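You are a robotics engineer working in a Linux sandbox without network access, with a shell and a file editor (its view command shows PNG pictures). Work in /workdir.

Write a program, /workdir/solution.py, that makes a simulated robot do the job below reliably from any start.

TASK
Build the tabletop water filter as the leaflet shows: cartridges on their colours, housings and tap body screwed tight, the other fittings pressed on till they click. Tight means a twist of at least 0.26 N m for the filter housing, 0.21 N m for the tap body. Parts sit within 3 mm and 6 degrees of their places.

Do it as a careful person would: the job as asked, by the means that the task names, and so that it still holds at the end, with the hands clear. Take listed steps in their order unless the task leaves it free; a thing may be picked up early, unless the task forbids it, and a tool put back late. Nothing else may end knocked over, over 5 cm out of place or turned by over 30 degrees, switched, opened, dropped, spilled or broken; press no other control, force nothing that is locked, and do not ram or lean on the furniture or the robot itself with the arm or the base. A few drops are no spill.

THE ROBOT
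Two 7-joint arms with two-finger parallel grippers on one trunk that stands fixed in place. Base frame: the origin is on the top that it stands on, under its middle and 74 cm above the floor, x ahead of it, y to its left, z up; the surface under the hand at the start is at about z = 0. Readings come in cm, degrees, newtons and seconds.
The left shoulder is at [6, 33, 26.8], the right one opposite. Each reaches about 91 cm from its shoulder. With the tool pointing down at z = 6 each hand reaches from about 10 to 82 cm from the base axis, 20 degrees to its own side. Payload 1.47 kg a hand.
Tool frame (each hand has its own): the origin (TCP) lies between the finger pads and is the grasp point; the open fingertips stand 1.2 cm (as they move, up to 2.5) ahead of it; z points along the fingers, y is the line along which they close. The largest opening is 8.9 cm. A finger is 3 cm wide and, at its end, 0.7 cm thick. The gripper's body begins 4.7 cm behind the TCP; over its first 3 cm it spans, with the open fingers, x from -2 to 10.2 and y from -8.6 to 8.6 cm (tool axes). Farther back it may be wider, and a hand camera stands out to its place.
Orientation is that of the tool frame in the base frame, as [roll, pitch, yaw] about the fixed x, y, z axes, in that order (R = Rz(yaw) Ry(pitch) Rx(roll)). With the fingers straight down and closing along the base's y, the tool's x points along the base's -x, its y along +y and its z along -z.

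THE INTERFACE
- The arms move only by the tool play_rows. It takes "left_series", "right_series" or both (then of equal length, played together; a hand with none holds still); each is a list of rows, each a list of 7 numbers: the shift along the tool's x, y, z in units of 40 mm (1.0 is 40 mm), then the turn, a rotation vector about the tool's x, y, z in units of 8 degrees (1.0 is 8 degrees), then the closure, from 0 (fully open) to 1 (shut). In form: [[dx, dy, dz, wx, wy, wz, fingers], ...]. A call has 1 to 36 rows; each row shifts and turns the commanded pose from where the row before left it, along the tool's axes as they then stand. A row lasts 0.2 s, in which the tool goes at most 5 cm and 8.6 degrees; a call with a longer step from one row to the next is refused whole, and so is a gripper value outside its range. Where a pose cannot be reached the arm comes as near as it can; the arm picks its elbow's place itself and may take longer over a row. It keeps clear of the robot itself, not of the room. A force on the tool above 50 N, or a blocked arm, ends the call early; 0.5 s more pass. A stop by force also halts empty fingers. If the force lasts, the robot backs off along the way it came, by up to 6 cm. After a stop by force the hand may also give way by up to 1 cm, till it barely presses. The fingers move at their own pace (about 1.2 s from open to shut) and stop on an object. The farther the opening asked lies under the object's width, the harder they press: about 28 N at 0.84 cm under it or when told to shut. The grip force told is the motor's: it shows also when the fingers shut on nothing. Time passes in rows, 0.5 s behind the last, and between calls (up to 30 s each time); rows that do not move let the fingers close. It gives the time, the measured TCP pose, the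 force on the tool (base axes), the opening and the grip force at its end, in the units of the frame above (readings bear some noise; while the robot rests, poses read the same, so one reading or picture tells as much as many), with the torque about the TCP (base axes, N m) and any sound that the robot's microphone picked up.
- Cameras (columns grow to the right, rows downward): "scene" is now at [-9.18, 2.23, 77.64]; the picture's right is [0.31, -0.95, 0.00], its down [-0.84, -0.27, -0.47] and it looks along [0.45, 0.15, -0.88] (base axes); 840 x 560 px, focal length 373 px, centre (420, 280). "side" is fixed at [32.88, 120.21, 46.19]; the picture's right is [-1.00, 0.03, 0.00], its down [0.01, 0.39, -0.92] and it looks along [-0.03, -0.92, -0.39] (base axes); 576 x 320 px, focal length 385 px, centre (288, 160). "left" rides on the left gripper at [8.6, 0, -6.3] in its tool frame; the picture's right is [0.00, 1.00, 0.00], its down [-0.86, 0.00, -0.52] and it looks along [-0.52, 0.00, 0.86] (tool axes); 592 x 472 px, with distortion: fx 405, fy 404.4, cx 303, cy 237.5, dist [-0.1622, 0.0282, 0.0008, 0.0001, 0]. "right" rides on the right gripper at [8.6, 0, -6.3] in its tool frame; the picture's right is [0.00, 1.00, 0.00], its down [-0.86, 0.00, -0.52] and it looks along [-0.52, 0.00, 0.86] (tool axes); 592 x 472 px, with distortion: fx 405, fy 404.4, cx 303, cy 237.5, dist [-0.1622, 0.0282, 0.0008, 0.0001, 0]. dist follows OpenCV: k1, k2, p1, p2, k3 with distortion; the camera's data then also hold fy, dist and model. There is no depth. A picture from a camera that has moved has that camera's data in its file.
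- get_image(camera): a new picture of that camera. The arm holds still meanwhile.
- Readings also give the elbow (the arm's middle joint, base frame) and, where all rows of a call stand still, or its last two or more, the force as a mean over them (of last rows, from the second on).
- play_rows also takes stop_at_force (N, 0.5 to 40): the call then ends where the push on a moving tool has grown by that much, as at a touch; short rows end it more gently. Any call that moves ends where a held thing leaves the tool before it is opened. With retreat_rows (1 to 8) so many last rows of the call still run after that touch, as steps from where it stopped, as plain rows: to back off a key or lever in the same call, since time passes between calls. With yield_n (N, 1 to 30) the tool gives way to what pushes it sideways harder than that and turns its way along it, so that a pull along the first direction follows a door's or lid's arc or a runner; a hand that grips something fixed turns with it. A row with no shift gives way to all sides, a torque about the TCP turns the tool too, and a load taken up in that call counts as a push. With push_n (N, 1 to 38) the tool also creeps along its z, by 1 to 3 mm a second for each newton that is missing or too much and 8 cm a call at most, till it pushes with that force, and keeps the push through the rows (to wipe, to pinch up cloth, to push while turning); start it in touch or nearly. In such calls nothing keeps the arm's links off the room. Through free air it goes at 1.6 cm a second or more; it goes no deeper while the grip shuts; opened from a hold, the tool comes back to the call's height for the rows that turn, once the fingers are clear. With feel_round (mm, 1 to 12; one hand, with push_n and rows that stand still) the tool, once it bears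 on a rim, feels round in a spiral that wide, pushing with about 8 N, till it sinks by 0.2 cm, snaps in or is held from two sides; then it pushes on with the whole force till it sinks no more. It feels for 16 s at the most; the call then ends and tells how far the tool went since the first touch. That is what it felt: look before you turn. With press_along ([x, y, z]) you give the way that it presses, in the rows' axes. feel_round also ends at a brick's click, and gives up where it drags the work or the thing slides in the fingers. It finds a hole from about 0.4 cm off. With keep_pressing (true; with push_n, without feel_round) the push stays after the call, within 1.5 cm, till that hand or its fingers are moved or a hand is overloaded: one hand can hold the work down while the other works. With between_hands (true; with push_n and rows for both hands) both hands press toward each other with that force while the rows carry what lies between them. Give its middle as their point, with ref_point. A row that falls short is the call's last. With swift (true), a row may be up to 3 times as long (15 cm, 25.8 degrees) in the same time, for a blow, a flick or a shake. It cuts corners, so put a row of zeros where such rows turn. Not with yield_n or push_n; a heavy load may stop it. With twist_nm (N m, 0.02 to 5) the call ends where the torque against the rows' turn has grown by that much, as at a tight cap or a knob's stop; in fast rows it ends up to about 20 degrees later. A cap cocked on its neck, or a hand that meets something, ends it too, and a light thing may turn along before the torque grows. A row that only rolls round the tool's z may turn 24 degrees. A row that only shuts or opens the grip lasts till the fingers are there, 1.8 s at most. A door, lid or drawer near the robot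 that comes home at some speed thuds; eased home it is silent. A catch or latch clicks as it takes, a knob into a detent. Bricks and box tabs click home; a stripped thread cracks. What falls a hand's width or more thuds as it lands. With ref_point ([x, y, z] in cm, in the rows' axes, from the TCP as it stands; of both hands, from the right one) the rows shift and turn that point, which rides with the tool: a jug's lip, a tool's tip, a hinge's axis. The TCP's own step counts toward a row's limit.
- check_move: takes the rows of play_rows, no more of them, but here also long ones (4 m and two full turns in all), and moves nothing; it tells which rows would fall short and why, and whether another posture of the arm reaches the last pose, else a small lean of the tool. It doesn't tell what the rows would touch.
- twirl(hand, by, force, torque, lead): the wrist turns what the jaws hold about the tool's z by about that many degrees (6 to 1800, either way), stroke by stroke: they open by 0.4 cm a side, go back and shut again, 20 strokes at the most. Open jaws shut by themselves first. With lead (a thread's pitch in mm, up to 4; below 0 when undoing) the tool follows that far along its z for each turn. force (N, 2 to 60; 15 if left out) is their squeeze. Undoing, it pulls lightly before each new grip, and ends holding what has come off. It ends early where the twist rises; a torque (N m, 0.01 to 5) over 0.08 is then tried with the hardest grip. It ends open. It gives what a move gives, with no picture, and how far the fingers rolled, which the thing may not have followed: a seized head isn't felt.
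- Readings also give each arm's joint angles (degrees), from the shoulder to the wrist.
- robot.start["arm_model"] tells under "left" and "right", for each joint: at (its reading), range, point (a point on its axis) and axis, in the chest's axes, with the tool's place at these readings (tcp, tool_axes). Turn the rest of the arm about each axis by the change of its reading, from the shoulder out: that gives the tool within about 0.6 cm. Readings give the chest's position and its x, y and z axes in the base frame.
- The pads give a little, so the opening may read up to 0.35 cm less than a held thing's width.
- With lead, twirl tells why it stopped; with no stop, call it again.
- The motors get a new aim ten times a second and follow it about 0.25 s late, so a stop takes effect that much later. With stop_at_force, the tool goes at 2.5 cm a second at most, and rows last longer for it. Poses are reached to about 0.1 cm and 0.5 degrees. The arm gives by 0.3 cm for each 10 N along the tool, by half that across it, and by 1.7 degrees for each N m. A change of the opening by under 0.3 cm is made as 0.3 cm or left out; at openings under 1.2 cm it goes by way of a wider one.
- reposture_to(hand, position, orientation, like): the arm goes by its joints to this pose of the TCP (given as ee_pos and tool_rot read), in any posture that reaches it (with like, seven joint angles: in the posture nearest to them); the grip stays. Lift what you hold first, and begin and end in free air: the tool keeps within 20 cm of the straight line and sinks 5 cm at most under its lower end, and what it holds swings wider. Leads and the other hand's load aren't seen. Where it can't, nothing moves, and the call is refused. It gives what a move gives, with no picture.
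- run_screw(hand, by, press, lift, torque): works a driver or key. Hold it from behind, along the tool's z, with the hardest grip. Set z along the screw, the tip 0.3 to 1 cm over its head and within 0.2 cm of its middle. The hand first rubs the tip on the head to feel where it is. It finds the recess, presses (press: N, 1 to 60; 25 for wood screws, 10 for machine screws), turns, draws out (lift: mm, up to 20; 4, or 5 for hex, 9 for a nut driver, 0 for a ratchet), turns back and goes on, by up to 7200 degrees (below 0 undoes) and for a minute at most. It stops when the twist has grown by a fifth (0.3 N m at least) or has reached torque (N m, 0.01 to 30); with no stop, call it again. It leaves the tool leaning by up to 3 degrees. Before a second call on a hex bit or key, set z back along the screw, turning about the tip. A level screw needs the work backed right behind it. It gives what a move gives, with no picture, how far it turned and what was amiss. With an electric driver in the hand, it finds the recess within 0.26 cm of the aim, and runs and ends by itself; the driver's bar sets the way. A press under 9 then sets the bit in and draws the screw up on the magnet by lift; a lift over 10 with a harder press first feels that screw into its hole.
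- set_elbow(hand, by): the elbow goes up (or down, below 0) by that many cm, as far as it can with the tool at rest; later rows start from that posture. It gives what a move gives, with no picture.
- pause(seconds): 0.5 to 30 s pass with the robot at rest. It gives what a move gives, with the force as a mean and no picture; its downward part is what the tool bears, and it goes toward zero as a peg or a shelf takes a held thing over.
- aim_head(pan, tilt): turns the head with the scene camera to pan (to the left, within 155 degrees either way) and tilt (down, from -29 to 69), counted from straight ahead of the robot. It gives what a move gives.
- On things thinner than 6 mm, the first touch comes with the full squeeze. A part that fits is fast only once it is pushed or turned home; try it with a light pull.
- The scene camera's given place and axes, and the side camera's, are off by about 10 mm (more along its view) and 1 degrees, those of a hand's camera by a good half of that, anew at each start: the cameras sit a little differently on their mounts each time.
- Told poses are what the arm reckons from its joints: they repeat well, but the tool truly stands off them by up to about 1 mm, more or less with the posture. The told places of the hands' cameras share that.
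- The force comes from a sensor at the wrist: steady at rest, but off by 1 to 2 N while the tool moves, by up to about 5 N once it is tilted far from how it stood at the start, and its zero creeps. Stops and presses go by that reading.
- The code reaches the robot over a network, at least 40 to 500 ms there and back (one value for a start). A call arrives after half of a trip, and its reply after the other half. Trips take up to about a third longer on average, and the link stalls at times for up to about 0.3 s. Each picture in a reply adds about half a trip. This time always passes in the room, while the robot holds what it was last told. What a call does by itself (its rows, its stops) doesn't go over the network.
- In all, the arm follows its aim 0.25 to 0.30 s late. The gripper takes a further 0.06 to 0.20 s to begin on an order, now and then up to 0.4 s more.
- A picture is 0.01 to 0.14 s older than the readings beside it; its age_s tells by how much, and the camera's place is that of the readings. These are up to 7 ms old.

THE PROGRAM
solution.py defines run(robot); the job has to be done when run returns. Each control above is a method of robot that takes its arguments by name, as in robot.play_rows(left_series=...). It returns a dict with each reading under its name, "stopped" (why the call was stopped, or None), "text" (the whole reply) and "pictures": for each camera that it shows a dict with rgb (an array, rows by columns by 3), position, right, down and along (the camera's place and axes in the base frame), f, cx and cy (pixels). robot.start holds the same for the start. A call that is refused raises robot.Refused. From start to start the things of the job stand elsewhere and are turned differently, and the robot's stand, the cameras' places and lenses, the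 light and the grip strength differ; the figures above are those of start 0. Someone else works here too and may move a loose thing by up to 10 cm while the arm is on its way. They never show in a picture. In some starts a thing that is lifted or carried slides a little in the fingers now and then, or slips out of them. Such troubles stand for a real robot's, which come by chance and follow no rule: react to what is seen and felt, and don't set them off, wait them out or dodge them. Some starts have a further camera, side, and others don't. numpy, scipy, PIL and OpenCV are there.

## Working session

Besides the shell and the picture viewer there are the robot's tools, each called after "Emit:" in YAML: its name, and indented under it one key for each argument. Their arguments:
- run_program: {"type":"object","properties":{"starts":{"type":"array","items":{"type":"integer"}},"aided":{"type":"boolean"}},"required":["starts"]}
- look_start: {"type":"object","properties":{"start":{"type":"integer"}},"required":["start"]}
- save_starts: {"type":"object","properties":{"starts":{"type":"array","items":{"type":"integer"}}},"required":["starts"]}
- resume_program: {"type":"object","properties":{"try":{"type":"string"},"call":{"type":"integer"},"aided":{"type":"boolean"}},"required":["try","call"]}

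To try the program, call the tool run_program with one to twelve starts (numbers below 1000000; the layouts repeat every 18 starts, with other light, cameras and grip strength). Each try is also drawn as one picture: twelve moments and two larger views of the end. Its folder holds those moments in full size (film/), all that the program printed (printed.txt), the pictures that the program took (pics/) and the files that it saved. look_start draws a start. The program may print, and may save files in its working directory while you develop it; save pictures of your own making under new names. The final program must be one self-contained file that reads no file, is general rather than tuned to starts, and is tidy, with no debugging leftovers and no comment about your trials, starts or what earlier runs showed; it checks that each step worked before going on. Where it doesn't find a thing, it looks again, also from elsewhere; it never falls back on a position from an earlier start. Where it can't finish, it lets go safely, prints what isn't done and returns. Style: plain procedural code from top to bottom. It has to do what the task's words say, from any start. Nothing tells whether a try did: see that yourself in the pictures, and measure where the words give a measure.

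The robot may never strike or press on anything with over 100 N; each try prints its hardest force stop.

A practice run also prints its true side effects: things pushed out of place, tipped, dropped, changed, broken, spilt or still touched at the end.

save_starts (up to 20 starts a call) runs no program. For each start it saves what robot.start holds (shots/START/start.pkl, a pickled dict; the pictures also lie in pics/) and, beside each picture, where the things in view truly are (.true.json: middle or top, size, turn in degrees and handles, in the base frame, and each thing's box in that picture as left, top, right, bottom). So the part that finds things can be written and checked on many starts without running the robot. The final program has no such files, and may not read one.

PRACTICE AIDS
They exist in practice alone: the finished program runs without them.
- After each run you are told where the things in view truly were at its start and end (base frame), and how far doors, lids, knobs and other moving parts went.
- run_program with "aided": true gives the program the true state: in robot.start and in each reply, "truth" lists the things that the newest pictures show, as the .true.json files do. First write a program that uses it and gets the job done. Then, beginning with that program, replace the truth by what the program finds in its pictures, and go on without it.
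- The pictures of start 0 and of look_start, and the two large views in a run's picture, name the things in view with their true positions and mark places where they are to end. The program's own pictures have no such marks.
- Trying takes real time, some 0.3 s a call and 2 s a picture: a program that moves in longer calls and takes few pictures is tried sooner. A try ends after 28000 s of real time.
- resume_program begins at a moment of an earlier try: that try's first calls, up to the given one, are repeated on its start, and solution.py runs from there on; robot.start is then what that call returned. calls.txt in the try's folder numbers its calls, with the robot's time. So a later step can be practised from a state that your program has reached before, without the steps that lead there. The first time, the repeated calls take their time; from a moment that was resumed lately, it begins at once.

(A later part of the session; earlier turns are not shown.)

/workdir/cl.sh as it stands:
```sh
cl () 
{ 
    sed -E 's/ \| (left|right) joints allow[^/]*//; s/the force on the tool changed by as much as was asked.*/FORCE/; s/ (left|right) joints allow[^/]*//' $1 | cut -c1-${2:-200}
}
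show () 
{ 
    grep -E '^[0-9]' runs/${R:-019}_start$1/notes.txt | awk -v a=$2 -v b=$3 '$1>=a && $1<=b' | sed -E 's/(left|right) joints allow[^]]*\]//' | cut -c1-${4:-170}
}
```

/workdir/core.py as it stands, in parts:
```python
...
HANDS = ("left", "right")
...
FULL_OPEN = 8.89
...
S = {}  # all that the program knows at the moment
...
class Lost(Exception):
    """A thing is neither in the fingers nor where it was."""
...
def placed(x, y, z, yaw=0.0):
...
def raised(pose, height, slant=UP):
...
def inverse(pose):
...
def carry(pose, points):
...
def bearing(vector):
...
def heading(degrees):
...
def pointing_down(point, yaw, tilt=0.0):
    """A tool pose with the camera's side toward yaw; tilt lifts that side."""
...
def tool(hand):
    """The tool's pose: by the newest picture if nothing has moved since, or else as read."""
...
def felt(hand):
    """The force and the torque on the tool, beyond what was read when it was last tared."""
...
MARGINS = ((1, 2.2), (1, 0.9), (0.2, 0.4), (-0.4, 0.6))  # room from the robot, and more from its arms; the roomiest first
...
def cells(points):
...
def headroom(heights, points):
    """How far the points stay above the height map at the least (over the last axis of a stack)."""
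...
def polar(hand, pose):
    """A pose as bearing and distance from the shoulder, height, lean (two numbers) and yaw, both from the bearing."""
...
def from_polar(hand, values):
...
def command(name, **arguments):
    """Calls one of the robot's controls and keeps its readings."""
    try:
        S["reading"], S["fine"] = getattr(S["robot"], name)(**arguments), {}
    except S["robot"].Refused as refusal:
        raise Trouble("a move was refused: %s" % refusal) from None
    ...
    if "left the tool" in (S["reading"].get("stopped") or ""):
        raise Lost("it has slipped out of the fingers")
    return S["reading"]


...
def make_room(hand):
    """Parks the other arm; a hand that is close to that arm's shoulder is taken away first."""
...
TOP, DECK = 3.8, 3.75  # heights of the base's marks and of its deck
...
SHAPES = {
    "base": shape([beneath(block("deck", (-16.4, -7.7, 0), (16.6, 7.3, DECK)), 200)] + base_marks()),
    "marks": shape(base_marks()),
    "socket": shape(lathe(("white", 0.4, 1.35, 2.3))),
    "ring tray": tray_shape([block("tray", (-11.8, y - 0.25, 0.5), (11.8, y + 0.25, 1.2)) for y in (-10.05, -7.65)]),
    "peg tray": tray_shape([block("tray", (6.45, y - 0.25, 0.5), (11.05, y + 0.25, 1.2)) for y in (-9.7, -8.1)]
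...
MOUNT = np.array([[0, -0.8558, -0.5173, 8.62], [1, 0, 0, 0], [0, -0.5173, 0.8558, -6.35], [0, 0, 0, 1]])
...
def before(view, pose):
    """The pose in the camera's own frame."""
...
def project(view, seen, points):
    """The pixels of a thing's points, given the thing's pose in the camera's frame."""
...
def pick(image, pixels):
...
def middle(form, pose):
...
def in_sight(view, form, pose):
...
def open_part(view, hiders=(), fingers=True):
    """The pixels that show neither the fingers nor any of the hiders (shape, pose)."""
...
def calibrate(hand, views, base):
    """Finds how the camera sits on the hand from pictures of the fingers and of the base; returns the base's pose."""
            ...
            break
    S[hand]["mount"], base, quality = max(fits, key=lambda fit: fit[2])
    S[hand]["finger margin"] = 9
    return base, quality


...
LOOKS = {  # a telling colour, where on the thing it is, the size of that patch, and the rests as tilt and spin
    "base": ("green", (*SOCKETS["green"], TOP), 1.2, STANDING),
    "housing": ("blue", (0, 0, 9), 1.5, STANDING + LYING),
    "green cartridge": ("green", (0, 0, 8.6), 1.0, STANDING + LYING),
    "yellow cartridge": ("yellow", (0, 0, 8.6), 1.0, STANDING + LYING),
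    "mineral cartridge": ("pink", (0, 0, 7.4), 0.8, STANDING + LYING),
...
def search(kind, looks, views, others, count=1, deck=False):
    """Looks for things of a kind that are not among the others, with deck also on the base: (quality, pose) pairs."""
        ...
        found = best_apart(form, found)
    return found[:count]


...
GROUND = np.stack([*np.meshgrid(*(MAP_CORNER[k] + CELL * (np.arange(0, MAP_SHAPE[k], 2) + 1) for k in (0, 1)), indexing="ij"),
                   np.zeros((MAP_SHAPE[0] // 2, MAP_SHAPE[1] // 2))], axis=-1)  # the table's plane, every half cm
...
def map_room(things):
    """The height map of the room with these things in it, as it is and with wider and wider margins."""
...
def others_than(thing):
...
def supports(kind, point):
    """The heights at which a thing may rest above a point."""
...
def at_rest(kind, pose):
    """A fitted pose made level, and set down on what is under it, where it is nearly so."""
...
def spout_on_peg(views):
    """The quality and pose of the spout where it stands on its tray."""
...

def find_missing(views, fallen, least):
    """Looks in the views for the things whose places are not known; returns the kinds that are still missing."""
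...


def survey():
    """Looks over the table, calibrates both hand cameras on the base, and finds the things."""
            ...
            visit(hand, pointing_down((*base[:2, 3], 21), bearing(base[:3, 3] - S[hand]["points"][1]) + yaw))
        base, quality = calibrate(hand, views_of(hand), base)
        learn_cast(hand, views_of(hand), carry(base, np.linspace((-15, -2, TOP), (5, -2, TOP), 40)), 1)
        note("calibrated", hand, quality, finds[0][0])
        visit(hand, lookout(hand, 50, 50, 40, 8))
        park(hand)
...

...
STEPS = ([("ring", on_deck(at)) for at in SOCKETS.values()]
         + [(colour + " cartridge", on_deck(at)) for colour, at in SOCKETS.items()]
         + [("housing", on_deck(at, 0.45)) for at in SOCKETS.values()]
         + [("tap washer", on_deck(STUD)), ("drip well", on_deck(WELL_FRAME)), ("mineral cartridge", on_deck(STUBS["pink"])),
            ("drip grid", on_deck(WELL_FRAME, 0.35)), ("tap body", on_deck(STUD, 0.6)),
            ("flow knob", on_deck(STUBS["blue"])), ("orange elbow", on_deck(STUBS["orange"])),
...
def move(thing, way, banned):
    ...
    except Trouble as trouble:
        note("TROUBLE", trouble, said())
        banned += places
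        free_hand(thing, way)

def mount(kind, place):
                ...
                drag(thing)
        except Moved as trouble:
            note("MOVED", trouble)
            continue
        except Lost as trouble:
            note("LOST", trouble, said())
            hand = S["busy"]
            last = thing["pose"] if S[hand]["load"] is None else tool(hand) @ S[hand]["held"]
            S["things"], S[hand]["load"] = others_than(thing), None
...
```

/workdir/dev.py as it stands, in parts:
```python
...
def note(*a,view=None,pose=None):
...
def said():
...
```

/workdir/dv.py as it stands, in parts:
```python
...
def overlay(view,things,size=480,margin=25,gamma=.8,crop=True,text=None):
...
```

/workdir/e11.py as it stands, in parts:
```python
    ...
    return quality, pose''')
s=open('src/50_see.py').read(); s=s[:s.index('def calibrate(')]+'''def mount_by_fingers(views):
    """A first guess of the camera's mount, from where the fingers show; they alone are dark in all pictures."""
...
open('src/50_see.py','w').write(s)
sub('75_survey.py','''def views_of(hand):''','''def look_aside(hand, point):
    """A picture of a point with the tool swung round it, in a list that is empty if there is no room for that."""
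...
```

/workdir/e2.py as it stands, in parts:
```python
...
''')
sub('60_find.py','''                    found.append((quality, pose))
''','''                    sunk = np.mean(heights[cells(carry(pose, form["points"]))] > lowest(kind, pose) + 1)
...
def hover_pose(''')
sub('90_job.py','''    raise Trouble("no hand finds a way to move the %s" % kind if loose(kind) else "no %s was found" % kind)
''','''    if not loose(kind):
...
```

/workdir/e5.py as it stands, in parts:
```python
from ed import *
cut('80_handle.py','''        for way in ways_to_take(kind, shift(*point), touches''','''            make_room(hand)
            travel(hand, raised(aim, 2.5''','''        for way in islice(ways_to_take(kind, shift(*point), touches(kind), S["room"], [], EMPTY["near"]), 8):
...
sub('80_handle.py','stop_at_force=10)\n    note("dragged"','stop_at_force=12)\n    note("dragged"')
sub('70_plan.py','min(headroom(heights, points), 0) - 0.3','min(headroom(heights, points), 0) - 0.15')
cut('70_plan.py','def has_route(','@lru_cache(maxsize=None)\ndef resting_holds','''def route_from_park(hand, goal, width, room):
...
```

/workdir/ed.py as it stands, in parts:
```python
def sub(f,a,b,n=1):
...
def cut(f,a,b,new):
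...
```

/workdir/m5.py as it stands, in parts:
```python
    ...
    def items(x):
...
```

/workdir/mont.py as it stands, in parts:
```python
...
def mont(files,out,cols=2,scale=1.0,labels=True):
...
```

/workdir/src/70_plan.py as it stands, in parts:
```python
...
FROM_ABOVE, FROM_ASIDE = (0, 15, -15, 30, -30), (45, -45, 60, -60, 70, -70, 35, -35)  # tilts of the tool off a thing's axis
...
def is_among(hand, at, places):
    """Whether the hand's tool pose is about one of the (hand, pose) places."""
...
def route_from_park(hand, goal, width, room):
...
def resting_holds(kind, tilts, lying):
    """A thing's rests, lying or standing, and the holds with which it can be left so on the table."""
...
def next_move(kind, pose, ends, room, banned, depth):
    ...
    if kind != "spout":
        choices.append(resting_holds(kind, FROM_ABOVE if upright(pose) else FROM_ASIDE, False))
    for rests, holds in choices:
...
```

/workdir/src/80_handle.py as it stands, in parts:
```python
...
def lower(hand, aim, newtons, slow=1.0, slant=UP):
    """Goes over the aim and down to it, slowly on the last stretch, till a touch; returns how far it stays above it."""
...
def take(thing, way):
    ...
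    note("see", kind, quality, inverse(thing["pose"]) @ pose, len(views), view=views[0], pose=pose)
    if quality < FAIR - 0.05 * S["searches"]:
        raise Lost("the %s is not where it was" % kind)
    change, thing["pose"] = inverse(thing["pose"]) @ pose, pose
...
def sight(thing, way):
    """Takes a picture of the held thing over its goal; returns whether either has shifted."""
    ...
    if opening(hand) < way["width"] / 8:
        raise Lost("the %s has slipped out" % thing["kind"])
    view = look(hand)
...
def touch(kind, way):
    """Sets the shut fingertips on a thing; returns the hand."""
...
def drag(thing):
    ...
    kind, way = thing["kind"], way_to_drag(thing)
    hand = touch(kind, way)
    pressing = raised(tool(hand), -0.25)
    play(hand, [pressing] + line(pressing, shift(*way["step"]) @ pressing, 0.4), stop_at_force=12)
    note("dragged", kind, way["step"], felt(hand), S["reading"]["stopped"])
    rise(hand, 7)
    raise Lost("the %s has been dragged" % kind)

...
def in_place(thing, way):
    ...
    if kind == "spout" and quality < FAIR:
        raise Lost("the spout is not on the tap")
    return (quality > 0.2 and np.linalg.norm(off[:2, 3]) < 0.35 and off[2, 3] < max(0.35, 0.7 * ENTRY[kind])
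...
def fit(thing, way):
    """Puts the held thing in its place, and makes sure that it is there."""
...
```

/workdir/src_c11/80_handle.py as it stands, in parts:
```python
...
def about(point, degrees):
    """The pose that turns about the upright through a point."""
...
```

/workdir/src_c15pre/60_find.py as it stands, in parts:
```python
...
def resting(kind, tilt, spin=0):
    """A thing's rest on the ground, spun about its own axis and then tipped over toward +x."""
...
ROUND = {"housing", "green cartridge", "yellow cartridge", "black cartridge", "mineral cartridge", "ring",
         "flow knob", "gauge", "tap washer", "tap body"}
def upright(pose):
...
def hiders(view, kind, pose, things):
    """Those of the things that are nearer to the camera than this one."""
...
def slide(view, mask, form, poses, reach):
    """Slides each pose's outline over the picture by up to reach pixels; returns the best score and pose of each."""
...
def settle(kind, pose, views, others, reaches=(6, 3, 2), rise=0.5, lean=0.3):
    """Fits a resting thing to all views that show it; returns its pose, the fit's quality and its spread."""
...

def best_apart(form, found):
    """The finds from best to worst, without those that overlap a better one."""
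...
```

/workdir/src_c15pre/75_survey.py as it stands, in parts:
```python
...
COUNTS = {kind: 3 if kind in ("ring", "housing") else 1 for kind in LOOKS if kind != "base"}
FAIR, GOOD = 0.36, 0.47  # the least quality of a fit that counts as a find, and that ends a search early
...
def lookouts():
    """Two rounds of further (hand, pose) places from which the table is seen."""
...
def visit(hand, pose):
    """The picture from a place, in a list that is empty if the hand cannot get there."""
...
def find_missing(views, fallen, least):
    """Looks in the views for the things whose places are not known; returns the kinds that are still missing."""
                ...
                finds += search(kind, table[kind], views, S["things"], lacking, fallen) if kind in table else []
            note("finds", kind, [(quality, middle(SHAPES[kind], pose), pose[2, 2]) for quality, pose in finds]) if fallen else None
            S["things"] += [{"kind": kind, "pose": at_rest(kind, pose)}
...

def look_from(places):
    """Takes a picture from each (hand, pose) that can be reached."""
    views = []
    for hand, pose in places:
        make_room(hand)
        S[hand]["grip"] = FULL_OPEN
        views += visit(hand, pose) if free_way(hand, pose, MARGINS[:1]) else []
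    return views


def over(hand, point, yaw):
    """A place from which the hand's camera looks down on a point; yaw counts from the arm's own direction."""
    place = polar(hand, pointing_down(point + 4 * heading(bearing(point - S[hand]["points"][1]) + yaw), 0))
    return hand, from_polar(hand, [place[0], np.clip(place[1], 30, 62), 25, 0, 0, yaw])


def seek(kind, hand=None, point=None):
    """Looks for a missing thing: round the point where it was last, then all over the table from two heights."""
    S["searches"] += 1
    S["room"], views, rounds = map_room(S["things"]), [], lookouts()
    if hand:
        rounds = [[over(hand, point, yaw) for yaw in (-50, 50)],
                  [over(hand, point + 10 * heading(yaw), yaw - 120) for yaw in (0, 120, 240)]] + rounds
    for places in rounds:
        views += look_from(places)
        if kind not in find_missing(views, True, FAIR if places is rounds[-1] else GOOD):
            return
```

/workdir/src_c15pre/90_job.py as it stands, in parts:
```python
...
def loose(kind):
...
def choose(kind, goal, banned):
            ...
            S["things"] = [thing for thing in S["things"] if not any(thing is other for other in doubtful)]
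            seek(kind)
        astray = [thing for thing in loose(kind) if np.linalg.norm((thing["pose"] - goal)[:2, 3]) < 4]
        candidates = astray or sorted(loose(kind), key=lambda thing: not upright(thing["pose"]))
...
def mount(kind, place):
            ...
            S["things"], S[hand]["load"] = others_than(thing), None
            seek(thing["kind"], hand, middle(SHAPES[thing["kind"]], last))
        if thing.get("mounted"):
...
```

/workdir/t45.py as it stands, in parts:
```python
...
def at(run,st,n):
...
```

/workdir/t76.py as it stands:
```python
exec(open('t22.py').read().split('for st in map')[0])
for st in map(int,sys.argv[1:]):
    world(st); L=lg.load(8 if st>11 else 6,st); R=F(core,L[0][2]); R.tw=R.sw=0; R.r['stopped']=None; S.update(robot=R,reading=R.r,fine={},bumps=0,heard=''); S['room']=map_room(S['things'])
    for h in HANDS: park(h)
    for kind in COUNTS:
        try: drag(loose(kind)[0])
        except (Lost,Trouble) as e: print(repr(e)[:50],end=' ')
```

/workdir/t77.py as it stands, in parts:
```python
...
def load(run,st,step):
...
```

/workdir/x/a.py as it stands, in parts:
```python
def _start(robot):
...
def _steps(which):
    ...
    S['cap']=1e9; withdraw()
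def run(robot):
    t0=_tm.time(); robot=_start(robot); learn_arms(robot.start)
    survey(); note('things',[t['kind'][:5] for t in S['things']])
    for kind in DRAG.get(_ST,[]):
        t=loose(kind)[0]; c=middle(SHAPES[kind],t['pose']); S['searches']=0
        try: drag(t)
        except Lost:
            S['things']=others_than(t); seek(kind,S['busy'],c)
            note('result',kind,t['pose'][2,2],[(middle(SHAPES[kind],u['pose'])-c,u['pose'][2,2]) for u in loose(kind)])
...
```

```bash
cd /workdir && cat > e12.py <<'E'
from ed import *
sub('60_find.py','def best_apart(form, found):','''def tumbled(kind, pose, views, others):
    """The quality and pose of a thing that may lean on something in any way, about where the given pose puts it."""
    form, centre, starts = SHAPES[kind], middle(SHAPES[kind], pose), []
    poses = [placed(*centre[:2], supports(kind, centre)[0], yaw) @ resting(kind, tilt, spin)
             for tilt in range(18, 170 if kind in FALLEN or kind in ("tap body", "spout") else 91, 18)
             for yaw in np.arange(0, 360, 20 / np.sin(np.radians(tilt)))
             for spin in range(0, 360, 360 if kind in ROUND else 30)]
    sights = [(view, open_part(view, hiders(view, kind, pose, others)), view["focal"] / middle(form, before(view, pose))[2])
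              for view in views if in_sight(view, form, pose)]
    sights.sort(key=lambda sight: -sight[2] * pick(sight[1], project(sight[0], before(sight[0], pose), form["points"])).mean() ** 2)
    for view, mask, scale in sights[:2]:
        starts += sorted(slide(view, mask, form, poses, 1.3 * scale), key=lambda result: -result[0])[:7]
    fits = [settle(kind, start, views, others, (10, 6, 4, 2, 2), 0.5, 8) for _, start in starts]
    pose, quality, _ = max(fits, key=lambda fit: fit[1], default=(pose, 0, None))
    return quality / 1.1, pose


def best_apart(form, found):''')
sub('75_survey.py','''            note("finds", kind,''','''            for quality, pose in best_apart(SHAPES[kind], finds)[:lacking] if fallen else ():
                if quality < 0.62 and headroom(S["room"]["roomy"], carry(pose, SHAPES[kind]["points"])) < -0.3:
                    finds.append(tumbled(kind, pose, views, S["things"]))
            note("finds", kind,''')
cut('75_survey.py','def look_from(places):',None,'''def look_from(places):
    """Takes a picture from each (hand, pose) that can be reached."""
    views = []
    for hand, pose in places:
        if can_visit(hand, pose):
            make_room(hand)
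            S[hand]["grip"] = FULL_OPEN
            views += visit(hand, pose)
    return views


def can_visit(hand, pose):
    S["margin"] = MARGINS[0]
    return route_from_park(hand, pose, FULL_OPEN, S["room"]) is not None


def over(hand, point, yaw):
    """A place from which the hand's camera looks down on a point; yaw counts from the arm's own direction."""
    place = polar(hand, pointing_down(point + 4 * heading(bearing(point - S[hand]["points"][1]) + yaw), 0))
    return hand, from_polar(hand, [place[0], np.clip(place[1], 30, 62), 22, 0, 0, yaw])


def would_show(pose, spots):
    """How well a hand's camera would show each of the spots from a pose, past all that stands about."""
    eye = pose @ MOUNT
    right, down, depth = carry(inverse(eye), spots).T
    rays = spots[:, None] + np.linspace(0.02, 0.5, 25)[:, None] * (eye[:3, 3] - spots)[:, None]
    framed = (np.abs(right) < 0.6 * depth) & (down > -0.48 * depth) & (down < 0.25 * depth)
    return framed * (headroom(S["room"]["exact"], rays) > 0) * np.minimum(25 / np.maximum(depth, 1), 1) ** 2


def close_places(point):
    """Places from which the ground round a point is seen, each best for what the earlier ones leave hidden."""
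    spots = GROUND[::2, ::2][np.linalg.norm((GROUND[::2, ::2] - point)[..., :2], axis=2) < 18]
    spots[:, 2] = S["room"]["exact"][cells(spots)] + 0.4
    weights = np.exp(-np.linalg.norm((spots - point)[:, :2], axis=1) / 3.5) * (spots[:, 2] < DECK + 2)
    centres = [point] + [point + 8 * heading(angle) for angle in range(0, 360, 60)]
    places = [over(*choice) for choice in product(HANDS, centres, range(-150, 151, 50))]
    shown = np.array([would_show(pose, spots) * (1 if hand == S["busy"] else 0.75) for hand, pose in places])
    while (shown @ weights).max() > 0:
        best = (shown @ weights).argmax()
        if can_visit(*places[best]):
            weights *= 1 - 0.75 * shown[best]
            yield places[best]
        shown[[is_among(*place, [places[best]]) or np.linalg.norm((place[1] - places[best][1])[:3]) < 7 for place in places]] = 0


def seek(kind, point=None):
    """Looks for a missing thing: round the point where it was last, then all over the table from two heights."""
    S["searches"] += 1
    S["room"], views, rounds = map_room(S["things"]), [], lookouts()
    if point is not None:
        near = close_places(point)
        rounds = [islice(near, 2), islice(near, 2), islice(near, 2)] + rounds
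    for places in rounds:
        views += look_from(places)
        if kind not in find_missing(views, True, FAIR if places is rounds[-1] else GOOD):
            return
''')
sub('75_survey.py','''shown[[is_among(*place, [places[best]]) or np.linalg.norm((place[1] - places[best][1])[:3]) < 7 for place in places]] = 0''',
'''shown[[hand == places[best][0] and np.linalg.norm((pose - places[best][1]) @ MOUNT[:, 3]) < 6 for hand, pose in places]] = 0''')
sub('90_job.py','''            seek(kind)
''','''            seek(kind, middle(SHAPES[kind], doubtful[0]["pose"]) if doubtful else None)
''')
sub('90_job.py','seek(thing["kind"], hand, middle(','seek(thing["kind"], middle(')
sub('80_handle.py','FAIR - 0.05 * S["searches"]','FAIR - 0.05 * min(S["searches"], 2)')
sub('70_plan.py','''        choices.append(resting_holds(kind, FROM_ABOVE if upright(pose) else FROM_ASIDE, False))''',
'''        choices.append(resting_holds(kind, FROM_ABOVE * (int(pose[2, 2] > 0.3)) + FROM_ASIDE * (not upright(pose)), False))''')
sub('70_plan.py','FROM_ABOVE * (int(pose[2, 2] > 0.3))','FROM_ABOVE * int(pose[2, 2] > 0.3)')
E
python3 e12.py && sed -i "s/seek(kind,S\['busy'\],c)/seek(kind,c)/" x/a.py && python3 build.py x/a.py && . ./cl.sh && show 115 655 672 150; show 115 839 860 150; cat > t83.py <<'E'
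from t45 import *
ims=[]
for kind,n0,n1,nt in (('orange elbow',655,657,657),('orange elbow',655,680,657),('gauge',839,843,843),('gauge',839,848,843)):
    L,V=at(19,115,nt); S['things']=[t for t in S['things'] if t['kind']!=kind or t.get('mounted')]; S['room']=map_room(S['things'])
    W=[v for v in V if n0<=v['n']<=n1]; t0=time.process_time()
    core.note=lambda *a,**k:print('  ',[(round(q,2),c.round(1),round(z,2)) for q,c,z in a[2]]) if a[1]==kind else None
    keep=dict(COUNTS); [COUNTS.pop(k) for k in keep if k!=kind]
    find_missing(W,True,.3); COUNTS.update(keep); print(kind,len(W),round(time.process_time()-t0,1))
    p=loose(kind)[0]['pose']; ims+=[overlay(v,[(SHAPES[kind],p)],220,22) for v in W if in_sight(v,SHAPES[kind],p)][:4]
cv2.imwrite('v/a.jpg',mont(ims,6))
E
python3 t83.py; cat mont.py
```

```text
655 1468 DROPPED orange elbow [26.6 19.2 18.1]
655 1468 LOST test drop 
657 1472 finds orange elbow [[0.49 [24.6 19.7 4.77] -0.05] [0.26 [23.0 18.3 2.05] -0.99]]
657 1472 PLAN orange elbow right False 21.7 20.8 2.80 0.80 [22.8 19.3 4.81]
659 1480 see orange elbow 0.37 [0.07 -0.32 0.12 4.45 -0.07 -25.2] 1
659 1480 MOVED the orange elbow lies differently
659 1480 PLAN orange elbow right False 20.3 20.8 2.80 0.80 [23.0 19.6 4.95]
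671 1509 see orange elbow 0.18 [0.14 0.30 0.16 -3.35 -1.53 -24.8] 1
671 1509 LOST the orange elbow is not where it was 
671 1509 finds orange elbow []
671 1509 finds orange elbow []
839 1874 DROPPED gauge [26.9 13.8 13.8]
839 1874 LOST test drop 
843 1884 finds orange elbow [[0.39 [24.6 18.6 5.42] -0.13] [0.28 [25.0 19.2 5.07] -1.00]]
843 1884 finds gauge [[0.34 [26.9 12.7 5.28] 1.00] [0.61 [28.6 12.5 5.69] -0.03]]
   [(np.float64(0.49), array([24.6, 19.7,  4.8]), np.float64(-0.05)), (np.float64(0.26), array([23. , 18.3,  2. ]), np.float64(-0.99)), (np.float64(0.67), array([24.8, 19.2,  5. ]), np.float64(-0.15))]
orange elbow 1 5.4
   [(np.float64(0.24), array([11.6,  1.7,  0.8]), np.float64(-0.04)), (np.float64(0.2), array([25.6, 19.1,  5.6]), np.float64(-0.99)), (np.float64(0.31), array([11.6,  1.7,  0.8]), np.float64(-0.05))]
orange elbow 4 8.8
   [(np.float64(0.34), array([26.9, 12.7,  5.3]), np.float64(1.0)), (np.float64(0.61), array([28.6, 12.5,  5.7]), np.float64(-0.03)), (np.float64(0.56), array([28.6, 12.5,  5.7]), np.float64(-0.03))]
gauge 2 1.4
   [(np.float64(0.34), array([26.9, 12.7,  5.3]), np.float64(1.0)), (np.float64(0.61), array([28.6, 12.5,  5.7]), np.float64(-0.03)), (np.float64(0.56), array([28.6, 12.5,  5.7]), np.float64(-0.03))]
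gauge 2 1.3
import sys, cv2, numpy as np
def mont(files,out,cols=2,scale=1.0,labels=True):
    ims=[cv2.imread(f) if isinstance(f,str) else f for f in files]
    ims=[cv2.resize(i,None,fx=scale,fy=scale,interpolation=cv2.INTER_AREA if scale<1 else cv2.INTER_CUBIC) for i in ims]
    h=max(i.shape[0] for i in ims); w=max(i.shape[1] for i in ims)
    rows=(len(ims)+cols-1)//cols
    M=np.zeros((rows*h,cols*w,3),np.uint8)
    for k,i in enumerate(ims):
        r,c=divmod(k,cols); M[r*h:r*h+i.shape[0],c*w:c*w+i.shape[1]]=i
        if labels and isinstance(files[k],str): cv2.putText(M,files[k][-32:],(c*w+3,r*h+12),0,0.4,(0,255,255),1)
    cv2.imwrite(out,M)
if __name__=='__main__':
    mont(sys.argv[4:],sys.argv[1],int(sys.argv[2]),float(sys.argv[3]))Traceback (most recent call last):
  File "/workdir/t83.py", line 10, in <module>
    cv2.imwrite('v/a.jpg',mont(ims,6))
                          ~~~~^^^^^^^
  File "/workdir/mont.py", line 11, in mont
    cv2.imwrite(out,M)
    ~~~~~~~~~~~^^^^^^^
cv2.error: OpenCV(4.12.0) :-1: error: (-5:Bad argument) in function 'imwrite'
> Overload resolution failed:
>  - Expected 'filename' to be a str or path-like object
>  - Expected 'filename' to be a str or path-like object
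```

```bash
cd /workdir && . ./cl.sh; show 115 843 1010 150 | grep -v 'finds orange' | head -30; cat > t83.py <<'E'
from t45 import *
ims=[]
L,V=at(19,115,657); S['things']=[t for t in S['things'] if t['kind']!='orange elbow']; S['room']=map_room(S['things'])
W=[v for v in V if 655<=v['n']<=657]; keep=dict(COUNTS); [COUNTS.pop(k) for k in keep if k!='orange elbow']
find_missing(W,True,.3); p=loose('orange elbow')[0]['pose']; F=SHAPES['orange elbow']
W=[v for v in V if 655<=v['n']<=760 and in_sight(v,F,p)]
ims=[overlay(v,[(F,p)],200,22,text=str(v['n'])) for v in W][:12]
mont(ims,'v/a.jpg',6)
E
python3 t83.py
```

```text
843 1884 finds gauge [[0.34 [26.9 12.7 5.28] 1.00] [0.61 [28.6 12.5 5.69] -0.03]]
867 1948 finds gauge [[0.54 [29.5 11.4 5.40] 0.99] [0.20 [46.6 -51.6 2.05] 0.49]]
867 1948 NO PLAN gauge [29.4 11.3 3.84 -1.85 5.85 0.75]
873 1984 bear gauge right 0.19 0 [-0.30 -0.10 0.80 0.02 -0.01 0.01]
874 1988 dragged gauge [-6.00 0 0] [0.20 0 0.20 0.01 0.04 0.01] None
875 1989 LOST the gauge has been dragged 
879 1995 finds gauge [[0.39 [26.8 0.75 5.64] 1.00] [0.45 [27.7 12.8 5.36] 0.47]]
885 2020 finds gauge [[0.27 [28.8 15.1 5.76] 1.00] [0.46 [27.6 12.8 5.39] 0.48]]
908 2068 finds gauge [[0.28 [24.9 11.0 1.87] 0.99] [0.46 [27.6 12.8 5.40] 0.48]]
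934 2119 finds gauge [[0.26 [24.9 11.1 1.81] 0.99] [0.46 [27.7 12.8 5.41] 0.48]]
956 2176 finds gauge [[0.50 [28.3 12.1 5.41] 0.99] [0.20 [40.6 15.8 1.86] 0.47]]
956 2176 PLAN gauge right True 5.94 0.07 4.00 0.80 [28.2 12.0 3.84]
961 2193 see gauge 0.21 [-0.23 -0.27 -0.04 -0.57 -0.77 9.06] 1
962 2196 down gauge -0.07 [0.01 0 0.07 0.27 0.23 0.12] None
963 2198 grip gauge 3.31 27.3
963 2198 TROUBLE the fingers did not get the gauge 
965 2203 PLAN gauge right True 12.2 15.1 4.00 0.80 [28.0 11.7 3.84]
967 2211 see gauge 0.36 [-0.38 0.14 -0.01 -0.09 -0.11 1.29] 1
968 2214 down gauge 0.01 [-0.01 0.01 -0.01 -0.04 -0.11 -0.06] None
969 2216 grip gauge 2.00 27.4
969 2216 TROUBLE the fingers did not get the gauge 
971 2219 PLAN gauge left True 5.92 0.07 4.00 0.80 [27.6 11.8 3.84]
979 2237 see gauge 0.29 [0.56 0.49 0.07 -0.42 -0.41 5.09] 1
980 2241 down gauge 0.11 [-0.01 -0.06 -0.11 -0.15 -0.01 0.56] None
981 2242 grip gauge 2.16 27.9
981 2242 TROUBLE the fingers did not get the gauge 
983 2245 PLAN gauge left True 13.3 15.1 4.00 0.80 [28.1 12.4 3.83]
988 2255 see gauge 0.38 [-0.58 0.19 -0.01 -0.17 -0.23 2.70] 1
989 2258 down gauge 0.01 [-0.04 0 -0.02 0.18 -0.10 0.26] None
990 2260 grip gauge 2.04 28.1
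```

View /workdir/v/a.jpg

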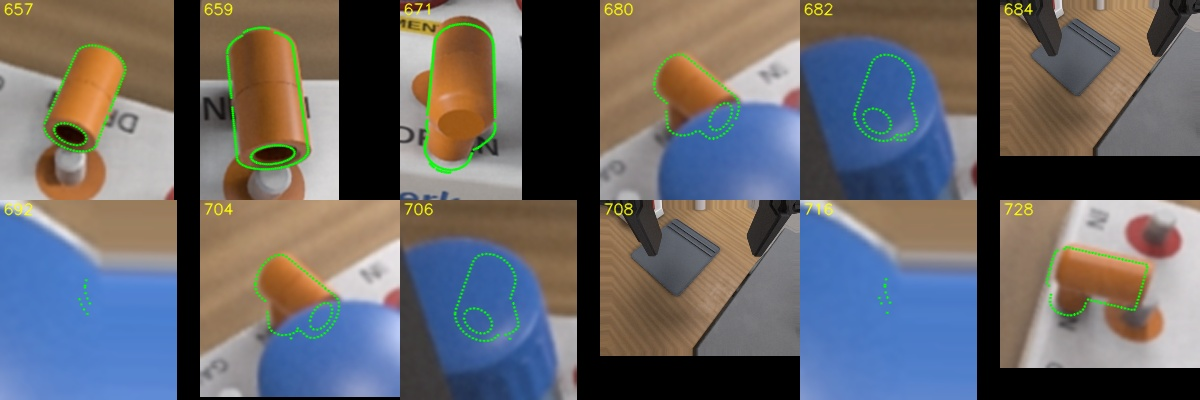

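```bash
cd /workdir && cat > e12.py <<'E'
from ed import *
sub('60_find.py','    return found[:count]\n','    return found[:count + deck]\n')
sub('75_survey.py','for quality, pose in best_apart(SHAPES[kind], finds)[:lacking] if fallen else ():','for quality, pose in best_apart(SHAPES[kind], finds)[:lacking + 1] if fallen else ():')
sub('75_survey.py','''                if quality < 0.62 and headroom(''','''                if max(finds, key=lambda find: find[0])[0] < 0.62 and headroom(''')
E
python3 e12.py; cat > e12.py <<'E'
from ed import *
cut('75_survey.py','def find_missing(','def survey():','''def find_fallen(kind, views, count):
    """Looks for things that may have come to rest anywhere and in any way: (quality, pose) pairs."""
    finds = [spout_on_peg(views)] if kind == "spout" else []
    for table in (LOOKS, FALLEN):
        finds += search(kind, table[kind], views, S["things"], count, True) if kind in table else []
    for _, pose in best_apart(SHAPES[kind], finds)[:count + 1]:
        sure = sum(quality > 0.62 for quality, _ in best_apart(SHAPES[kind], finds))
        if sure < count and headroom(S["room"]["roomy"], carry(pose, SHAPES[kind]["points"])) < -0.3:
            finds.append(tumbled(kind, pose, views, S["things"]))
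    note("finds", kind, [(quality, middle(SHAPES[kind], pose), pose[2, 2]) for quality, pose in finds])
    return finds


def find_missing(views, fallen, least):
    """Looks in the views for the things whose places are not known; returns the kinds that are still missing."""
    for kind, count in COUNTS.items():
        lacking = count - sum(thing["kind"] == kind for thing in S["things"])
        if lacking:
            finds = (find_fallen(kind, views, lacking) if fallen else [spout_on_peg(views)] if kind == "spout"
                     else search(kind, LOOKS[kind], views, S["things"], lacking))
            S["things"] += [{"kind": kind, "pose": at_rest(kind, pose)}
                            for quality, pose in best_apart(SHAPES[kind], finds)[:lacking] if quality > least]
    return [kind for kind, count in COUNTS.items() if sum(thing["kind"] == kind for thing in S["things"]) < count]


''')
sub('50_see.py','''    S[hand]["mount"], base, quality = max(fits, key=lambda fit: fit[2])
    S[hand]["finger margin"] = 9
    return base, quality''','''    S[hand]["mount"], base, _ = max(fits, key=lambda fit: fit[2])
    S[hand]["finger margin"] = 9
    note("calibrated", hand, max(fit[2] for fit in fits))
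    return base''')
sub('75_survey.py','base, quality = calibrate(','base = calibrate(')
sub('75_survey.py','''        note("calibrated", hand, quality, finds[0][0])\n''','')
sub('90_job.py','''        note("TROUBLE", trouble, said())
''','''        note("TROUBLE", trouble, said())
        print("Trying anew, because %s." % trouble)
''')
sub('90_job.py','''        except Moved as trouble:
            note("MOVED", trouble)
''','''        except Moved:
            note("MOVED", kind)
''')
sub('90_job.py','''            note("LOST", trouble, said())
''','''            note("LOST", trouble, said())
            print("Looking for the %s, because %s." % (thing["kind"], trouble))
''')
E
python3 e12.py
cat > build.py <<'E'
import sys,glob,re
src=''.join(open(f).read().rstrip('\n')+'\n\n' for f in sorted(glob.glob('/workdir/src/*.py'))).rstrip('\n')+'\n'
open('/workdir/core.py','w').write(src)
if len(sys.argv)>1: src+=open('/workdir/dev.py').read()+'\n'+open(sys.argv[1]).read()
else:
    src=''.join(l for l in src.splitlines(True) if not l.lstrip().startswith('note('))
    assert not re.search(r'note\(|said\(|true_rel|_TN',src)
compile(src,'solution.py','exec')
open('/workdir/solution.py','w').write(src)
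E
python3 build.py && wc solution.py && awk 'length>125' solution.py | wc -l && python3 build.py x/a.py && cat > t83.py <<'E'
from t45 import *
for kind,n0,n1,nt in (('orange elbow',655,657,657),('orange elbow',655,680,657),('orange elbow',680,749,657),('gauge',839,843,843),('gauge',879,934,843),('tap washer',280,332,332)):
    L,V=at(19,115,nt); S['things']=[t for t in S['things'] if t['kind']!=kind or t.get('mounted')]; S['room']=map_room(S['things'])
    W=[v for v in V if n0<=v['n']<=n1]; t0=time.process_time()
    F=find_fallen(kind,W,1); print(kind,len(W),round(time.process_time()-t0,1),[(round(float(q),2),middle(SHAPES[kind],p).round(1),round(float(p[2,2]),2)) for q,p in F])
L,V=at(19,115,332); S['things']=[t for t in S['things'] if t['kind']!='tap washer']; S['room']=map_room(S['things']); b=S['base']['pose']
t0=time.process_time(); P=list(islice(close_places(np.array([26.2,4.3,8])),6)); print(time.process_time()-t0)
for h,p in P: print(h,(inverse(b)@p@MOUNT)[:3,3],polar(h,p),would_show(p,np.array([[29,4.07,4.3]])))
E
python3 t83.py
```

```text
  2368  15799 119020 solution.py
19
orange elbow 1 5.1 [(0.49, array([24.6, 19.7,  4.8]), -0.05), (0.26, array([23. , 18.3,  2. ]), -0.99), (0.25, array([26.6, 19.2,  5.3]), -1.0), (0.67, array([24.8, 19.2,  5. ]), -0.15)]
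orange elbow 4 16.4 [(0.24, array([11.6,  1.7,  0.8]), -0.04), (0.23, array([24.4, 19.1,  4.4]), -0.04), (0.2, array([25.6, 19.1,  5.6]), -0.99), (0.14, array([22.1, 20. ,  1.9]), -0.99), (0.31, array([11.6,  1.7,  0.8]), -0.05), (0.55, array([24.9, 19.3,  5.2]), -0.16)]
orange elbow 26 15.1 [(0.36, array([24.6, 19.9,  4.8]), -0.03), (0.14, array([21.7, 21.9,  1.1]), -0.0), (0.26, array([24.5, 19.3,  6.2]), -1.0), (0.18, array([22.6, 21.7,  2.2]), -0.98), (0.6, array([25. , 19.3,  5.1]), -0.15), (0.16, array([22.9, 21.4,  2.5]), 0.65)]
gauge 2 2.2 [(0.34, array([26.9, 12.7,  5.3]), 1.0), (0.29, array([24.8, 22.2,  5. ]), 1.0), (0.61, array([28.6, 12.5,  5.7]), -0.03), (0.56, array([28.6, 12.5,  5.7]), -0.03), (0.27, array([25. , 22.6,  5.2]), 0.92)]
gauge 22 11.4 [(0.26, array([24.9, 11. ,  1.8]), 0.99), (0.26, array([28.9, 15.2,  5.6]), 1.0), (0.46, array([27.7, 12.8,  5.4]), 0.48), (0.19, array([40.6, 16.2,  2.1]), 0.43), (0.6, array([27.7, 12.8,  5.4]), 0.48), (0.26, array([26.2, 12. ,  4.9]), 0.65)]
tap washer 20 2.3 [(0.56, array([28.9,  4.1,  4.3]), 0.99), (0.22, array([ 46.3, -35.5,   0.7]), 1.0), (0.54, array([28.9,  4. ,  4.4]), 0.98), (0.26, array([ 47.7, -35.4,   2.6]), -0.05)]
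0.22052748500000519
left [ 10.6  -15.74  28.42] [ -61.39   34.64   22.      0.     -0.   -100.  ] [0.77]
left [ -4.7  -10.66  28.43] [-62.84  30.    22.     0.    -0.   150.  ] [0.93]
left [17.81 -7.55 28.41] [-59.51  37.81  22.     0.    -0.   -50.  ] [0.83]
left [  0.34 -15.58  28.43] [ -58.47   31.71   22.      0.     -0.   -150.  ] [0.77]
left [13.97 13.05 28.4 ] [-45.5   44.25  22.     0.    -0.     0.  ] [0.]
left [-4.26  3.62 28.42] [-48.33  34.64  22.     0.    -0.   100.  ] [0.9]
```

```bash
cd /workdir; grep -l 'pkl' x/*.py; ls runs/019_start115/state*.pkl | sed -n 9,12p; ls runs/019_start124/state*.pkl | sed -n 9,12p; sed -n '279,283p' runs/019_start115/calls.txt | cut -c1-120; sed -n '283,287p' runs/019_start124/calls.txt | cut -c1-120; head -3 runs/019_start115/calls.txt | cut -c1-150
```

```text
x/guard.py
runs/019_start115/state0229.pkl
runs/019_start115/state0272.pkl
runs/019_start115/state0332.pkl
runs/019_start115/state0357.pkl
runs/019_start124/state0238.pkl
runs/019_start124/state0274.pkl
runs/019_start124/state0339.pkl
runs/019_start124/state0358.pkl
279 641.3 s reposture_to
280 642.5 s play_rows
281 648.6 s play_rows
282 648.8 s get_image
283 653.6 s play_rows
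283 658.9 s play_rows
284 661.1 s play_rows
285 664.1 s play_rows
286 664.3 s get_image
287 668.2 s play_rows
1 2.5 s reposture_to
2 5.9 s reposture_to
3 6.3 s get_image
```

```bash
cd /workdir && python3 - <<'E'
a=open('x/a.py').read()
head=a[:a.index('def run(robot)')]
open('x/res.py','w').write(head+'''def run(robot):
    robot=_start(robot); f,step,todo=RES[_ST]; S.update(_pk.load(open('/workdir/runs/'+f,'rb'))); S['fine']={}; S['cap']=1e9
    kind=STEPS[step][0]; S['things']=others_than(loose(kind)[0]); hand=S['busy']=min(HANDS,key=lambda h:tool(h)[2,3]); S['searches']=0
    seek(kind,tool(hand)[:3,3])
    _steps(todo); print(round(S['reading']['t']))
LIMIT=2300
RES={115:('019_start115/state0272.pkl',9,[9]),124:('019_start124/state0274.pkl',9,[9])}
''')
E
python3 build.py x/res.py
```

```text
(no output)
```

Emit:
resume_program:
  try: "019_start115"
  call: 280

```text
start 115: the program ran to its end; ended at 742 s after 43 calls; force stops 0; side effects: none; picture: runs/020_start115/film.png
truly, at the start (base frame, cm): filter base middle [30.4, 9.7, 3.1], turned -93.0 degrees; sealing ring middle [26.4, 53.6, 1.4], turned -90.0 degrees; yellow cartridge middle [45.6, 52.9, 5.1], turned -93.0 degrees; sealing ring middle [26.4, 45.0, 1.4], turned -90.0 degrees; black cartridge middle [53.5, 29.3, 4.6], turned -144.0 degrees; sealing ring middle [26.4, 36.4, 1.4], turned -90.0 degrees; green cartridge middle [32.9, 48.2, 5.1], turned -13.0 degrees; tap washer middle [26.4, -32.8, 1.5], turned -92.0 degrees; drip well middle [34.7, -33.0, 1.4], turned -92.0 degrees; drip grid middle [34.9, -23.7, 1.8], turned -92.0 degrees; filter housing middle [40.0, 63.8, 2.8], turned -46.0 degrees; filter housing middle [43.6, 45.0, 5.6], turned -90.0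 degrees; filter housing middle [43.6, 36.4, 5.6], turned -90.0 degrees; red elbow middle [11.5, 1.9, 0.8], turned -34.0 degrees; orange elbow middle [24.3, -13.5, 1.4], turned 145.0 degrees; pressure gauge middle [47.0, 4.3, 1.7], turned -151.0 degrees
truly, at the end (base frame, cm): filter base middle [30.4, 9.6, 3.1], turned -92.0 degrees; sealing ring middle [34.4, 21.5, 3.9], turned -130.0 degrees; yellow cartridge middle [34.5, 21.5, 8.3], turned -146.0 degrees; sealing ring middle [34.0, 13.0, 3.9], turned 63.0 degrees; black cartridge middle [34.1, 13.0, 8.3], turned -112.0 degrees; sealing ring middle [33.6, 4.6, 3.9], turned -4.0 degrees; green cartridge middle [33.7, 4.5, 8.3], turned -81.0 degrees; tap washer middle [26.1, 4.3, 4.0], turned 88.0 degrees; drip well middle [34.7, -33.0, 1.4], turned -92.0 degrees; drip grid middle [34.9, -23.7, 1.8], turned -92.0 degrees; filter housing middle [33.7, 4.5, 9.2], turned 68.0 degrees; filter housing middle [34.1, 13.0, 9.2], turned -146.0 degrees; filter housing middle [34.4, 21.5, 9.2], turned -157.0 degrees; red elbow middle [11.5, 1.9, 0.8], turned -34.0 degrees; orange elbow middle [24.3, -13.5, 1.4], turned 147.0 degrees; pressure gauge middle [47.0, 4.3, 1.7], turned -151.0 degrees
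Looking for the tap washer, because it has slipped out of the fingers.
742
```

```bash
cd /workdir && . ./cl.sh; R=020 show 115 0 100 170
```

```text
7 658 finds tap washer [[0.56 [29.0 4.13 4.20] 0.99] [0.52 [28.9 4.14 4.24] 0.99]]
7 658 PLAN tap washer left True 35.5 30.1 3.80 0.25 [29.0 4.12 3.94]
9 670 see tap washer 0.44 [-0.09 -0.01 0.01 -0.27 0.05 -2.94] 1
9 670 MOVED tap washer
9 670 PLAN tap washer left True 15.7 9.94 3.80 0.25 [28.9 4.11 3.94]
14 687 see tap washer 0.41 [0.14 -0.01 -0.02 -0.08 0.12 -1.49] 1
15 690 down tap washer 0.01 [-0.04 -0.02 0 -0.03 -0.27 0] None
16 692 grip tap washer 3.64 28.4
18 696 LOST it has slipped out of the fingers  / stopped in row 3 (left hand): the held thing left the tool; the commanded pose is now the measured one
22 701 finds tap washer [[0.53 [28.7 4.71 4.22] 0.99] [0.25 [24.7 -12.7 1.03] 1.00] [0.48 [28.7 4.73 4.25] 0.99] [0.39 [24.9 -10.8 1.81] 0.43]]
22 701 PLAN tap washer left True 7.70 0.08 3.80 0.80 [28.7 4.71 4.00]
24 707 see tap washer 0.39 [0.04 0.04 -0.01 -0.38 0.04 -2.65] 1
25 710 down tap washer -0.07 [-0.06 0.04 0.07 -0.05 -0.08 -0.23] None
26 713 grip tap washer 3.68 26.4
29 717 held tap washer 0.19 [0.13 0.03 0.02 0 -0.11 -0.10] | 0.53 [-0.06 -0.02 0.15 -1.29 9.52 3.31]
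29 717 base base 0.60 89 [0.04 0 0.03 0.02 0 -0.06]
31 719 held tap washer 0.53 [0 -0.01 0 -0.12 -0.02 0.60] | 0.54 [0 -0.01 0 -0.25 -0.03 0.93]
31 719 base base 0.61 118 [0.01 0 0.01 0.02 0 0.03]
32 723 touch tap washer 0.07 [0.03 -0.07] [0.30 -0.20 0 0.02 0.03 0.01] 
35 726 base base 0.68 148 [-0.03 -0.01 -0.01 0.01 0 0]
39 732 after tap washer 0.56 [-0.03 0.02 0.22 0.51 -0.15 1.15] true None
```

Emit:
resume_program:
  try: "019_start124"
  call: 284

```text
start 124: the program ran to its end; ended at 844 s after 64 calls; force stops 0; side effects: none; picture: runs/021_start124/film.png
truly, at the start (base frame, cm): filter base middle [34.0, 1.5, 3.1], turned -90.0 degrees; sealing ring middle [26.4, 43.6, 1.4], turned -90.0 degrees; yellow cartridge middle [55.6, 9.0, 4.6], turned -148.0 degrees; sealing ring middle [26.4, 35.0, 1.4], turned -90.0 degrees; black cartridge middle [12.8, 11.5, 4.6], turned -24.0 degrees; sealing ring middle [26.4, 26.4, 1.4], turned -90.0 degrees; green cartridge middle [36.9, 36.8, 5.1], turned -32.0 degrees; tap washer middle [27.1, -40.5, 1.5], turned -90.0 degrees; drip well middle [35.4, -40.5, 1.4], turned -90.0 degrees; drip grid middle [35.4, -31.2, 1.8], turned -90.0 degrees; filter housing middle [53.5, 50.3, 2.8], turned 140.0 degrees; filter housing middle [43.6, 35.0, 5.6], turned -90.0 degrees; filter housing middle [43.6, 26.4, 5.6], turned -90.0 degrees; red elbow middle [19.8, -47.8, 0.8], turned 122.0 degrees; orange elbow middle [30.1, -21.7, 1.3], turned -49.0 degrees; pressure gauge middle [17.7, -11.8, 1.7], turned 44.0 degrees
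truly, at the end (base frame, cm): filter base middle [34.0, 1.5, 3.1], turned -90.0 degrees; sealing ring middle [37.4, 13.5, 3.9], turned 137.0 degrees; yellow cartridge middle [37.5, 13.5, 8.3], turned -103.0 degrees; sealing ring middle [37.5, -3.5, 3.9], turned 24.0 degrees; black cartridge middle [37.4, 5.0, 8.3], turned -58.0 degrees; sealing ring middle [37.4, 5.0, 3.9], turned -101.0 degrees; green cartridge middle [37.5, -3.5, 8.3], turned -92.0 degrees; tap washer middle [30.0, -3.9, 4.0], turned 133.0 degrees; drip well middle [35.4, -40.5, 1.4], turned -90.0 degrees; drip grid middle [35.4, -31.2, 1.8], turned -90.0 degrees; filter housing middle [37.5, -3.5, 9.2], turned -50.0 degrees; filter housing middle [37.5, 5.0, 9.2], turned -143.0 degrees; filter housing middle [37.4, 13.5, 9.2], turned -84.0 degrees; red elbow middle [19.8, -47.8, 0.8], turned 122.0 degrees; orange elbow middle [30.1, -21.7, 1.3], turned -49.0 degrees; pressure gauge middle [17.7, -11.8, 1.7], turned 44.0 degrees
Looking for the tap washer, because the tap washer has been dragged.
Looking for the tap washer, because the tap washer has been dragged.
844
```

```bash
cd /workdir && . ./cl.sh; R=021 show 124 0 100 150; cp -r src src_c15; sed -i 's/^DROP=.*/DROP={}/; s/^DRAG=.*/DRAG={}/; s/^WHICH=.*/WHICH={}/' x/a.py; python3 build.py x/a.py; timeout 500 python3 t22.py 13
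```

```text
5 669 finds tap washer [[0.60 [33.0 -5.12 4.29] 0.99] [0.54 [33.0 -5.10 4.30] 0.99]]
11 692 finds tap washer [[0.67 [33.0 -5.11 4.30] 0.99]]
11 692 NO PLAN tap washer [33.1 -5.08 4.02 4.81 -6.61 -0.64]
15 713 bear tap washer right -0.31 45.0 [-0.10 0.20 0 -0.01 0 -0.02]
16 716 dragged tap washer [-1.54 4.23 0] [0.90 -2.20 1.40 -0.05 -0.02 -0.03] None
17 717 LOST the tap washer has been dragged 
24 734 finds tap washer [[0.71 [33.0 -5.05 4.09] 1.00]]
31 762 finds tap washer [[0.70 [32.9 -5.07 4.14] 1.00]]
31 762 NO PLAN tap washer [32.9 -5.07 3.75 0 0 -2.84]
36 784 bear tap washer right -0.11 45.0 [0.50 0.40 0.30 -0.03 0.07 -0.03]
37 786 dragged tap washer [-1.03 2.82 0] [0.20 -2.50 7.70 -0.05 -0.05 0] None
38 788 LOST the tap washer has been dragged 
43 802 finds tap washer [[0.66 [32.0 -2.42 4.02] 1.00]]
43 802 PLAN tap washer right True 10.0 9.98 3.80 0.80 [32.0 -2.42 3.75]
47 813 see tap washer 0.62 [0.04 0.02 -0.01 0.01 0.12 -2.24] 1
48 816 down tap washer 0 [-0.06 -0.03 0.01 0.03 -0.02 0.11] None
49 818 grip tap washer 3.72 26.8
52 822 held tap washer 0.70 [0.01 -0.02 0.05 -0.09 0.25 0.03] | 0.71 [-0.03 -0.01 0.09 -0.19 0.02 -0.26]
52 822 base base 0.75 156 [0.09 -0.02 -0.01 0 0.01 0.01]
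53 825 touch tap washer 1.12 [-0.03 -0.06] [0.20 0.20 0 -0.03 0.03 -0.01] 
54 826 push 2.50 [0.10 0.10 -0.10] [-0.01 0 -0.12] 
56 829 felt tap washer 0.03 [-0.03 -0.04] 
59 832 base base 0.78 167 [-0.03 -0.03 -0.01 0 0.01 0.01]
61 836 after tap washer 0.67 [-0.02 0.05 0.08 -0.16 0.37 -0.77] true None
13  rin22 rin19 rin20 yel20 bla20 gre17 hou58 hou33 hou54 tap17 dri22 min39 dri18 tap16 flo35 ora86 red81 gau34 spo28 total 648 calls 286 swings 78
```

```bash
cd /workdir && cat > e12.py <<'E'
from ed import *
sub('80_handle.py','''    hand = touch(kind, way)
    pressing''','''    hand = touch(kind, way)
    if felt(hand)[2] < 1 and not S["reading"]["stopped"]:
        lower(hand, raised(tool(hand), -0.4), 3)
    pressing''')
sub('80_handle.py','raise Lost("the %s has been dragged" % kind)','raise Lost("it has been dragged")')
sub('80_handle.py','raise Lost("the %s is not where it was" % kind)','raise Lost("it is not where it was")')
sub('80_handle.py','raise Lost("the %s has slipped out" % thing["kind"])','raise Lost("it has slipped out of the fingers")')
sub('80_handle.py','raise Lost("the spout is not on the tap")','raise Lost("it is not on the tap")')
E
python3 e12.py; python3 build.py x/a.py; python3 t76.py 13 | tail -1; cp src/* src_c15/
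```

```text
Lost('it has been dragged') 
```

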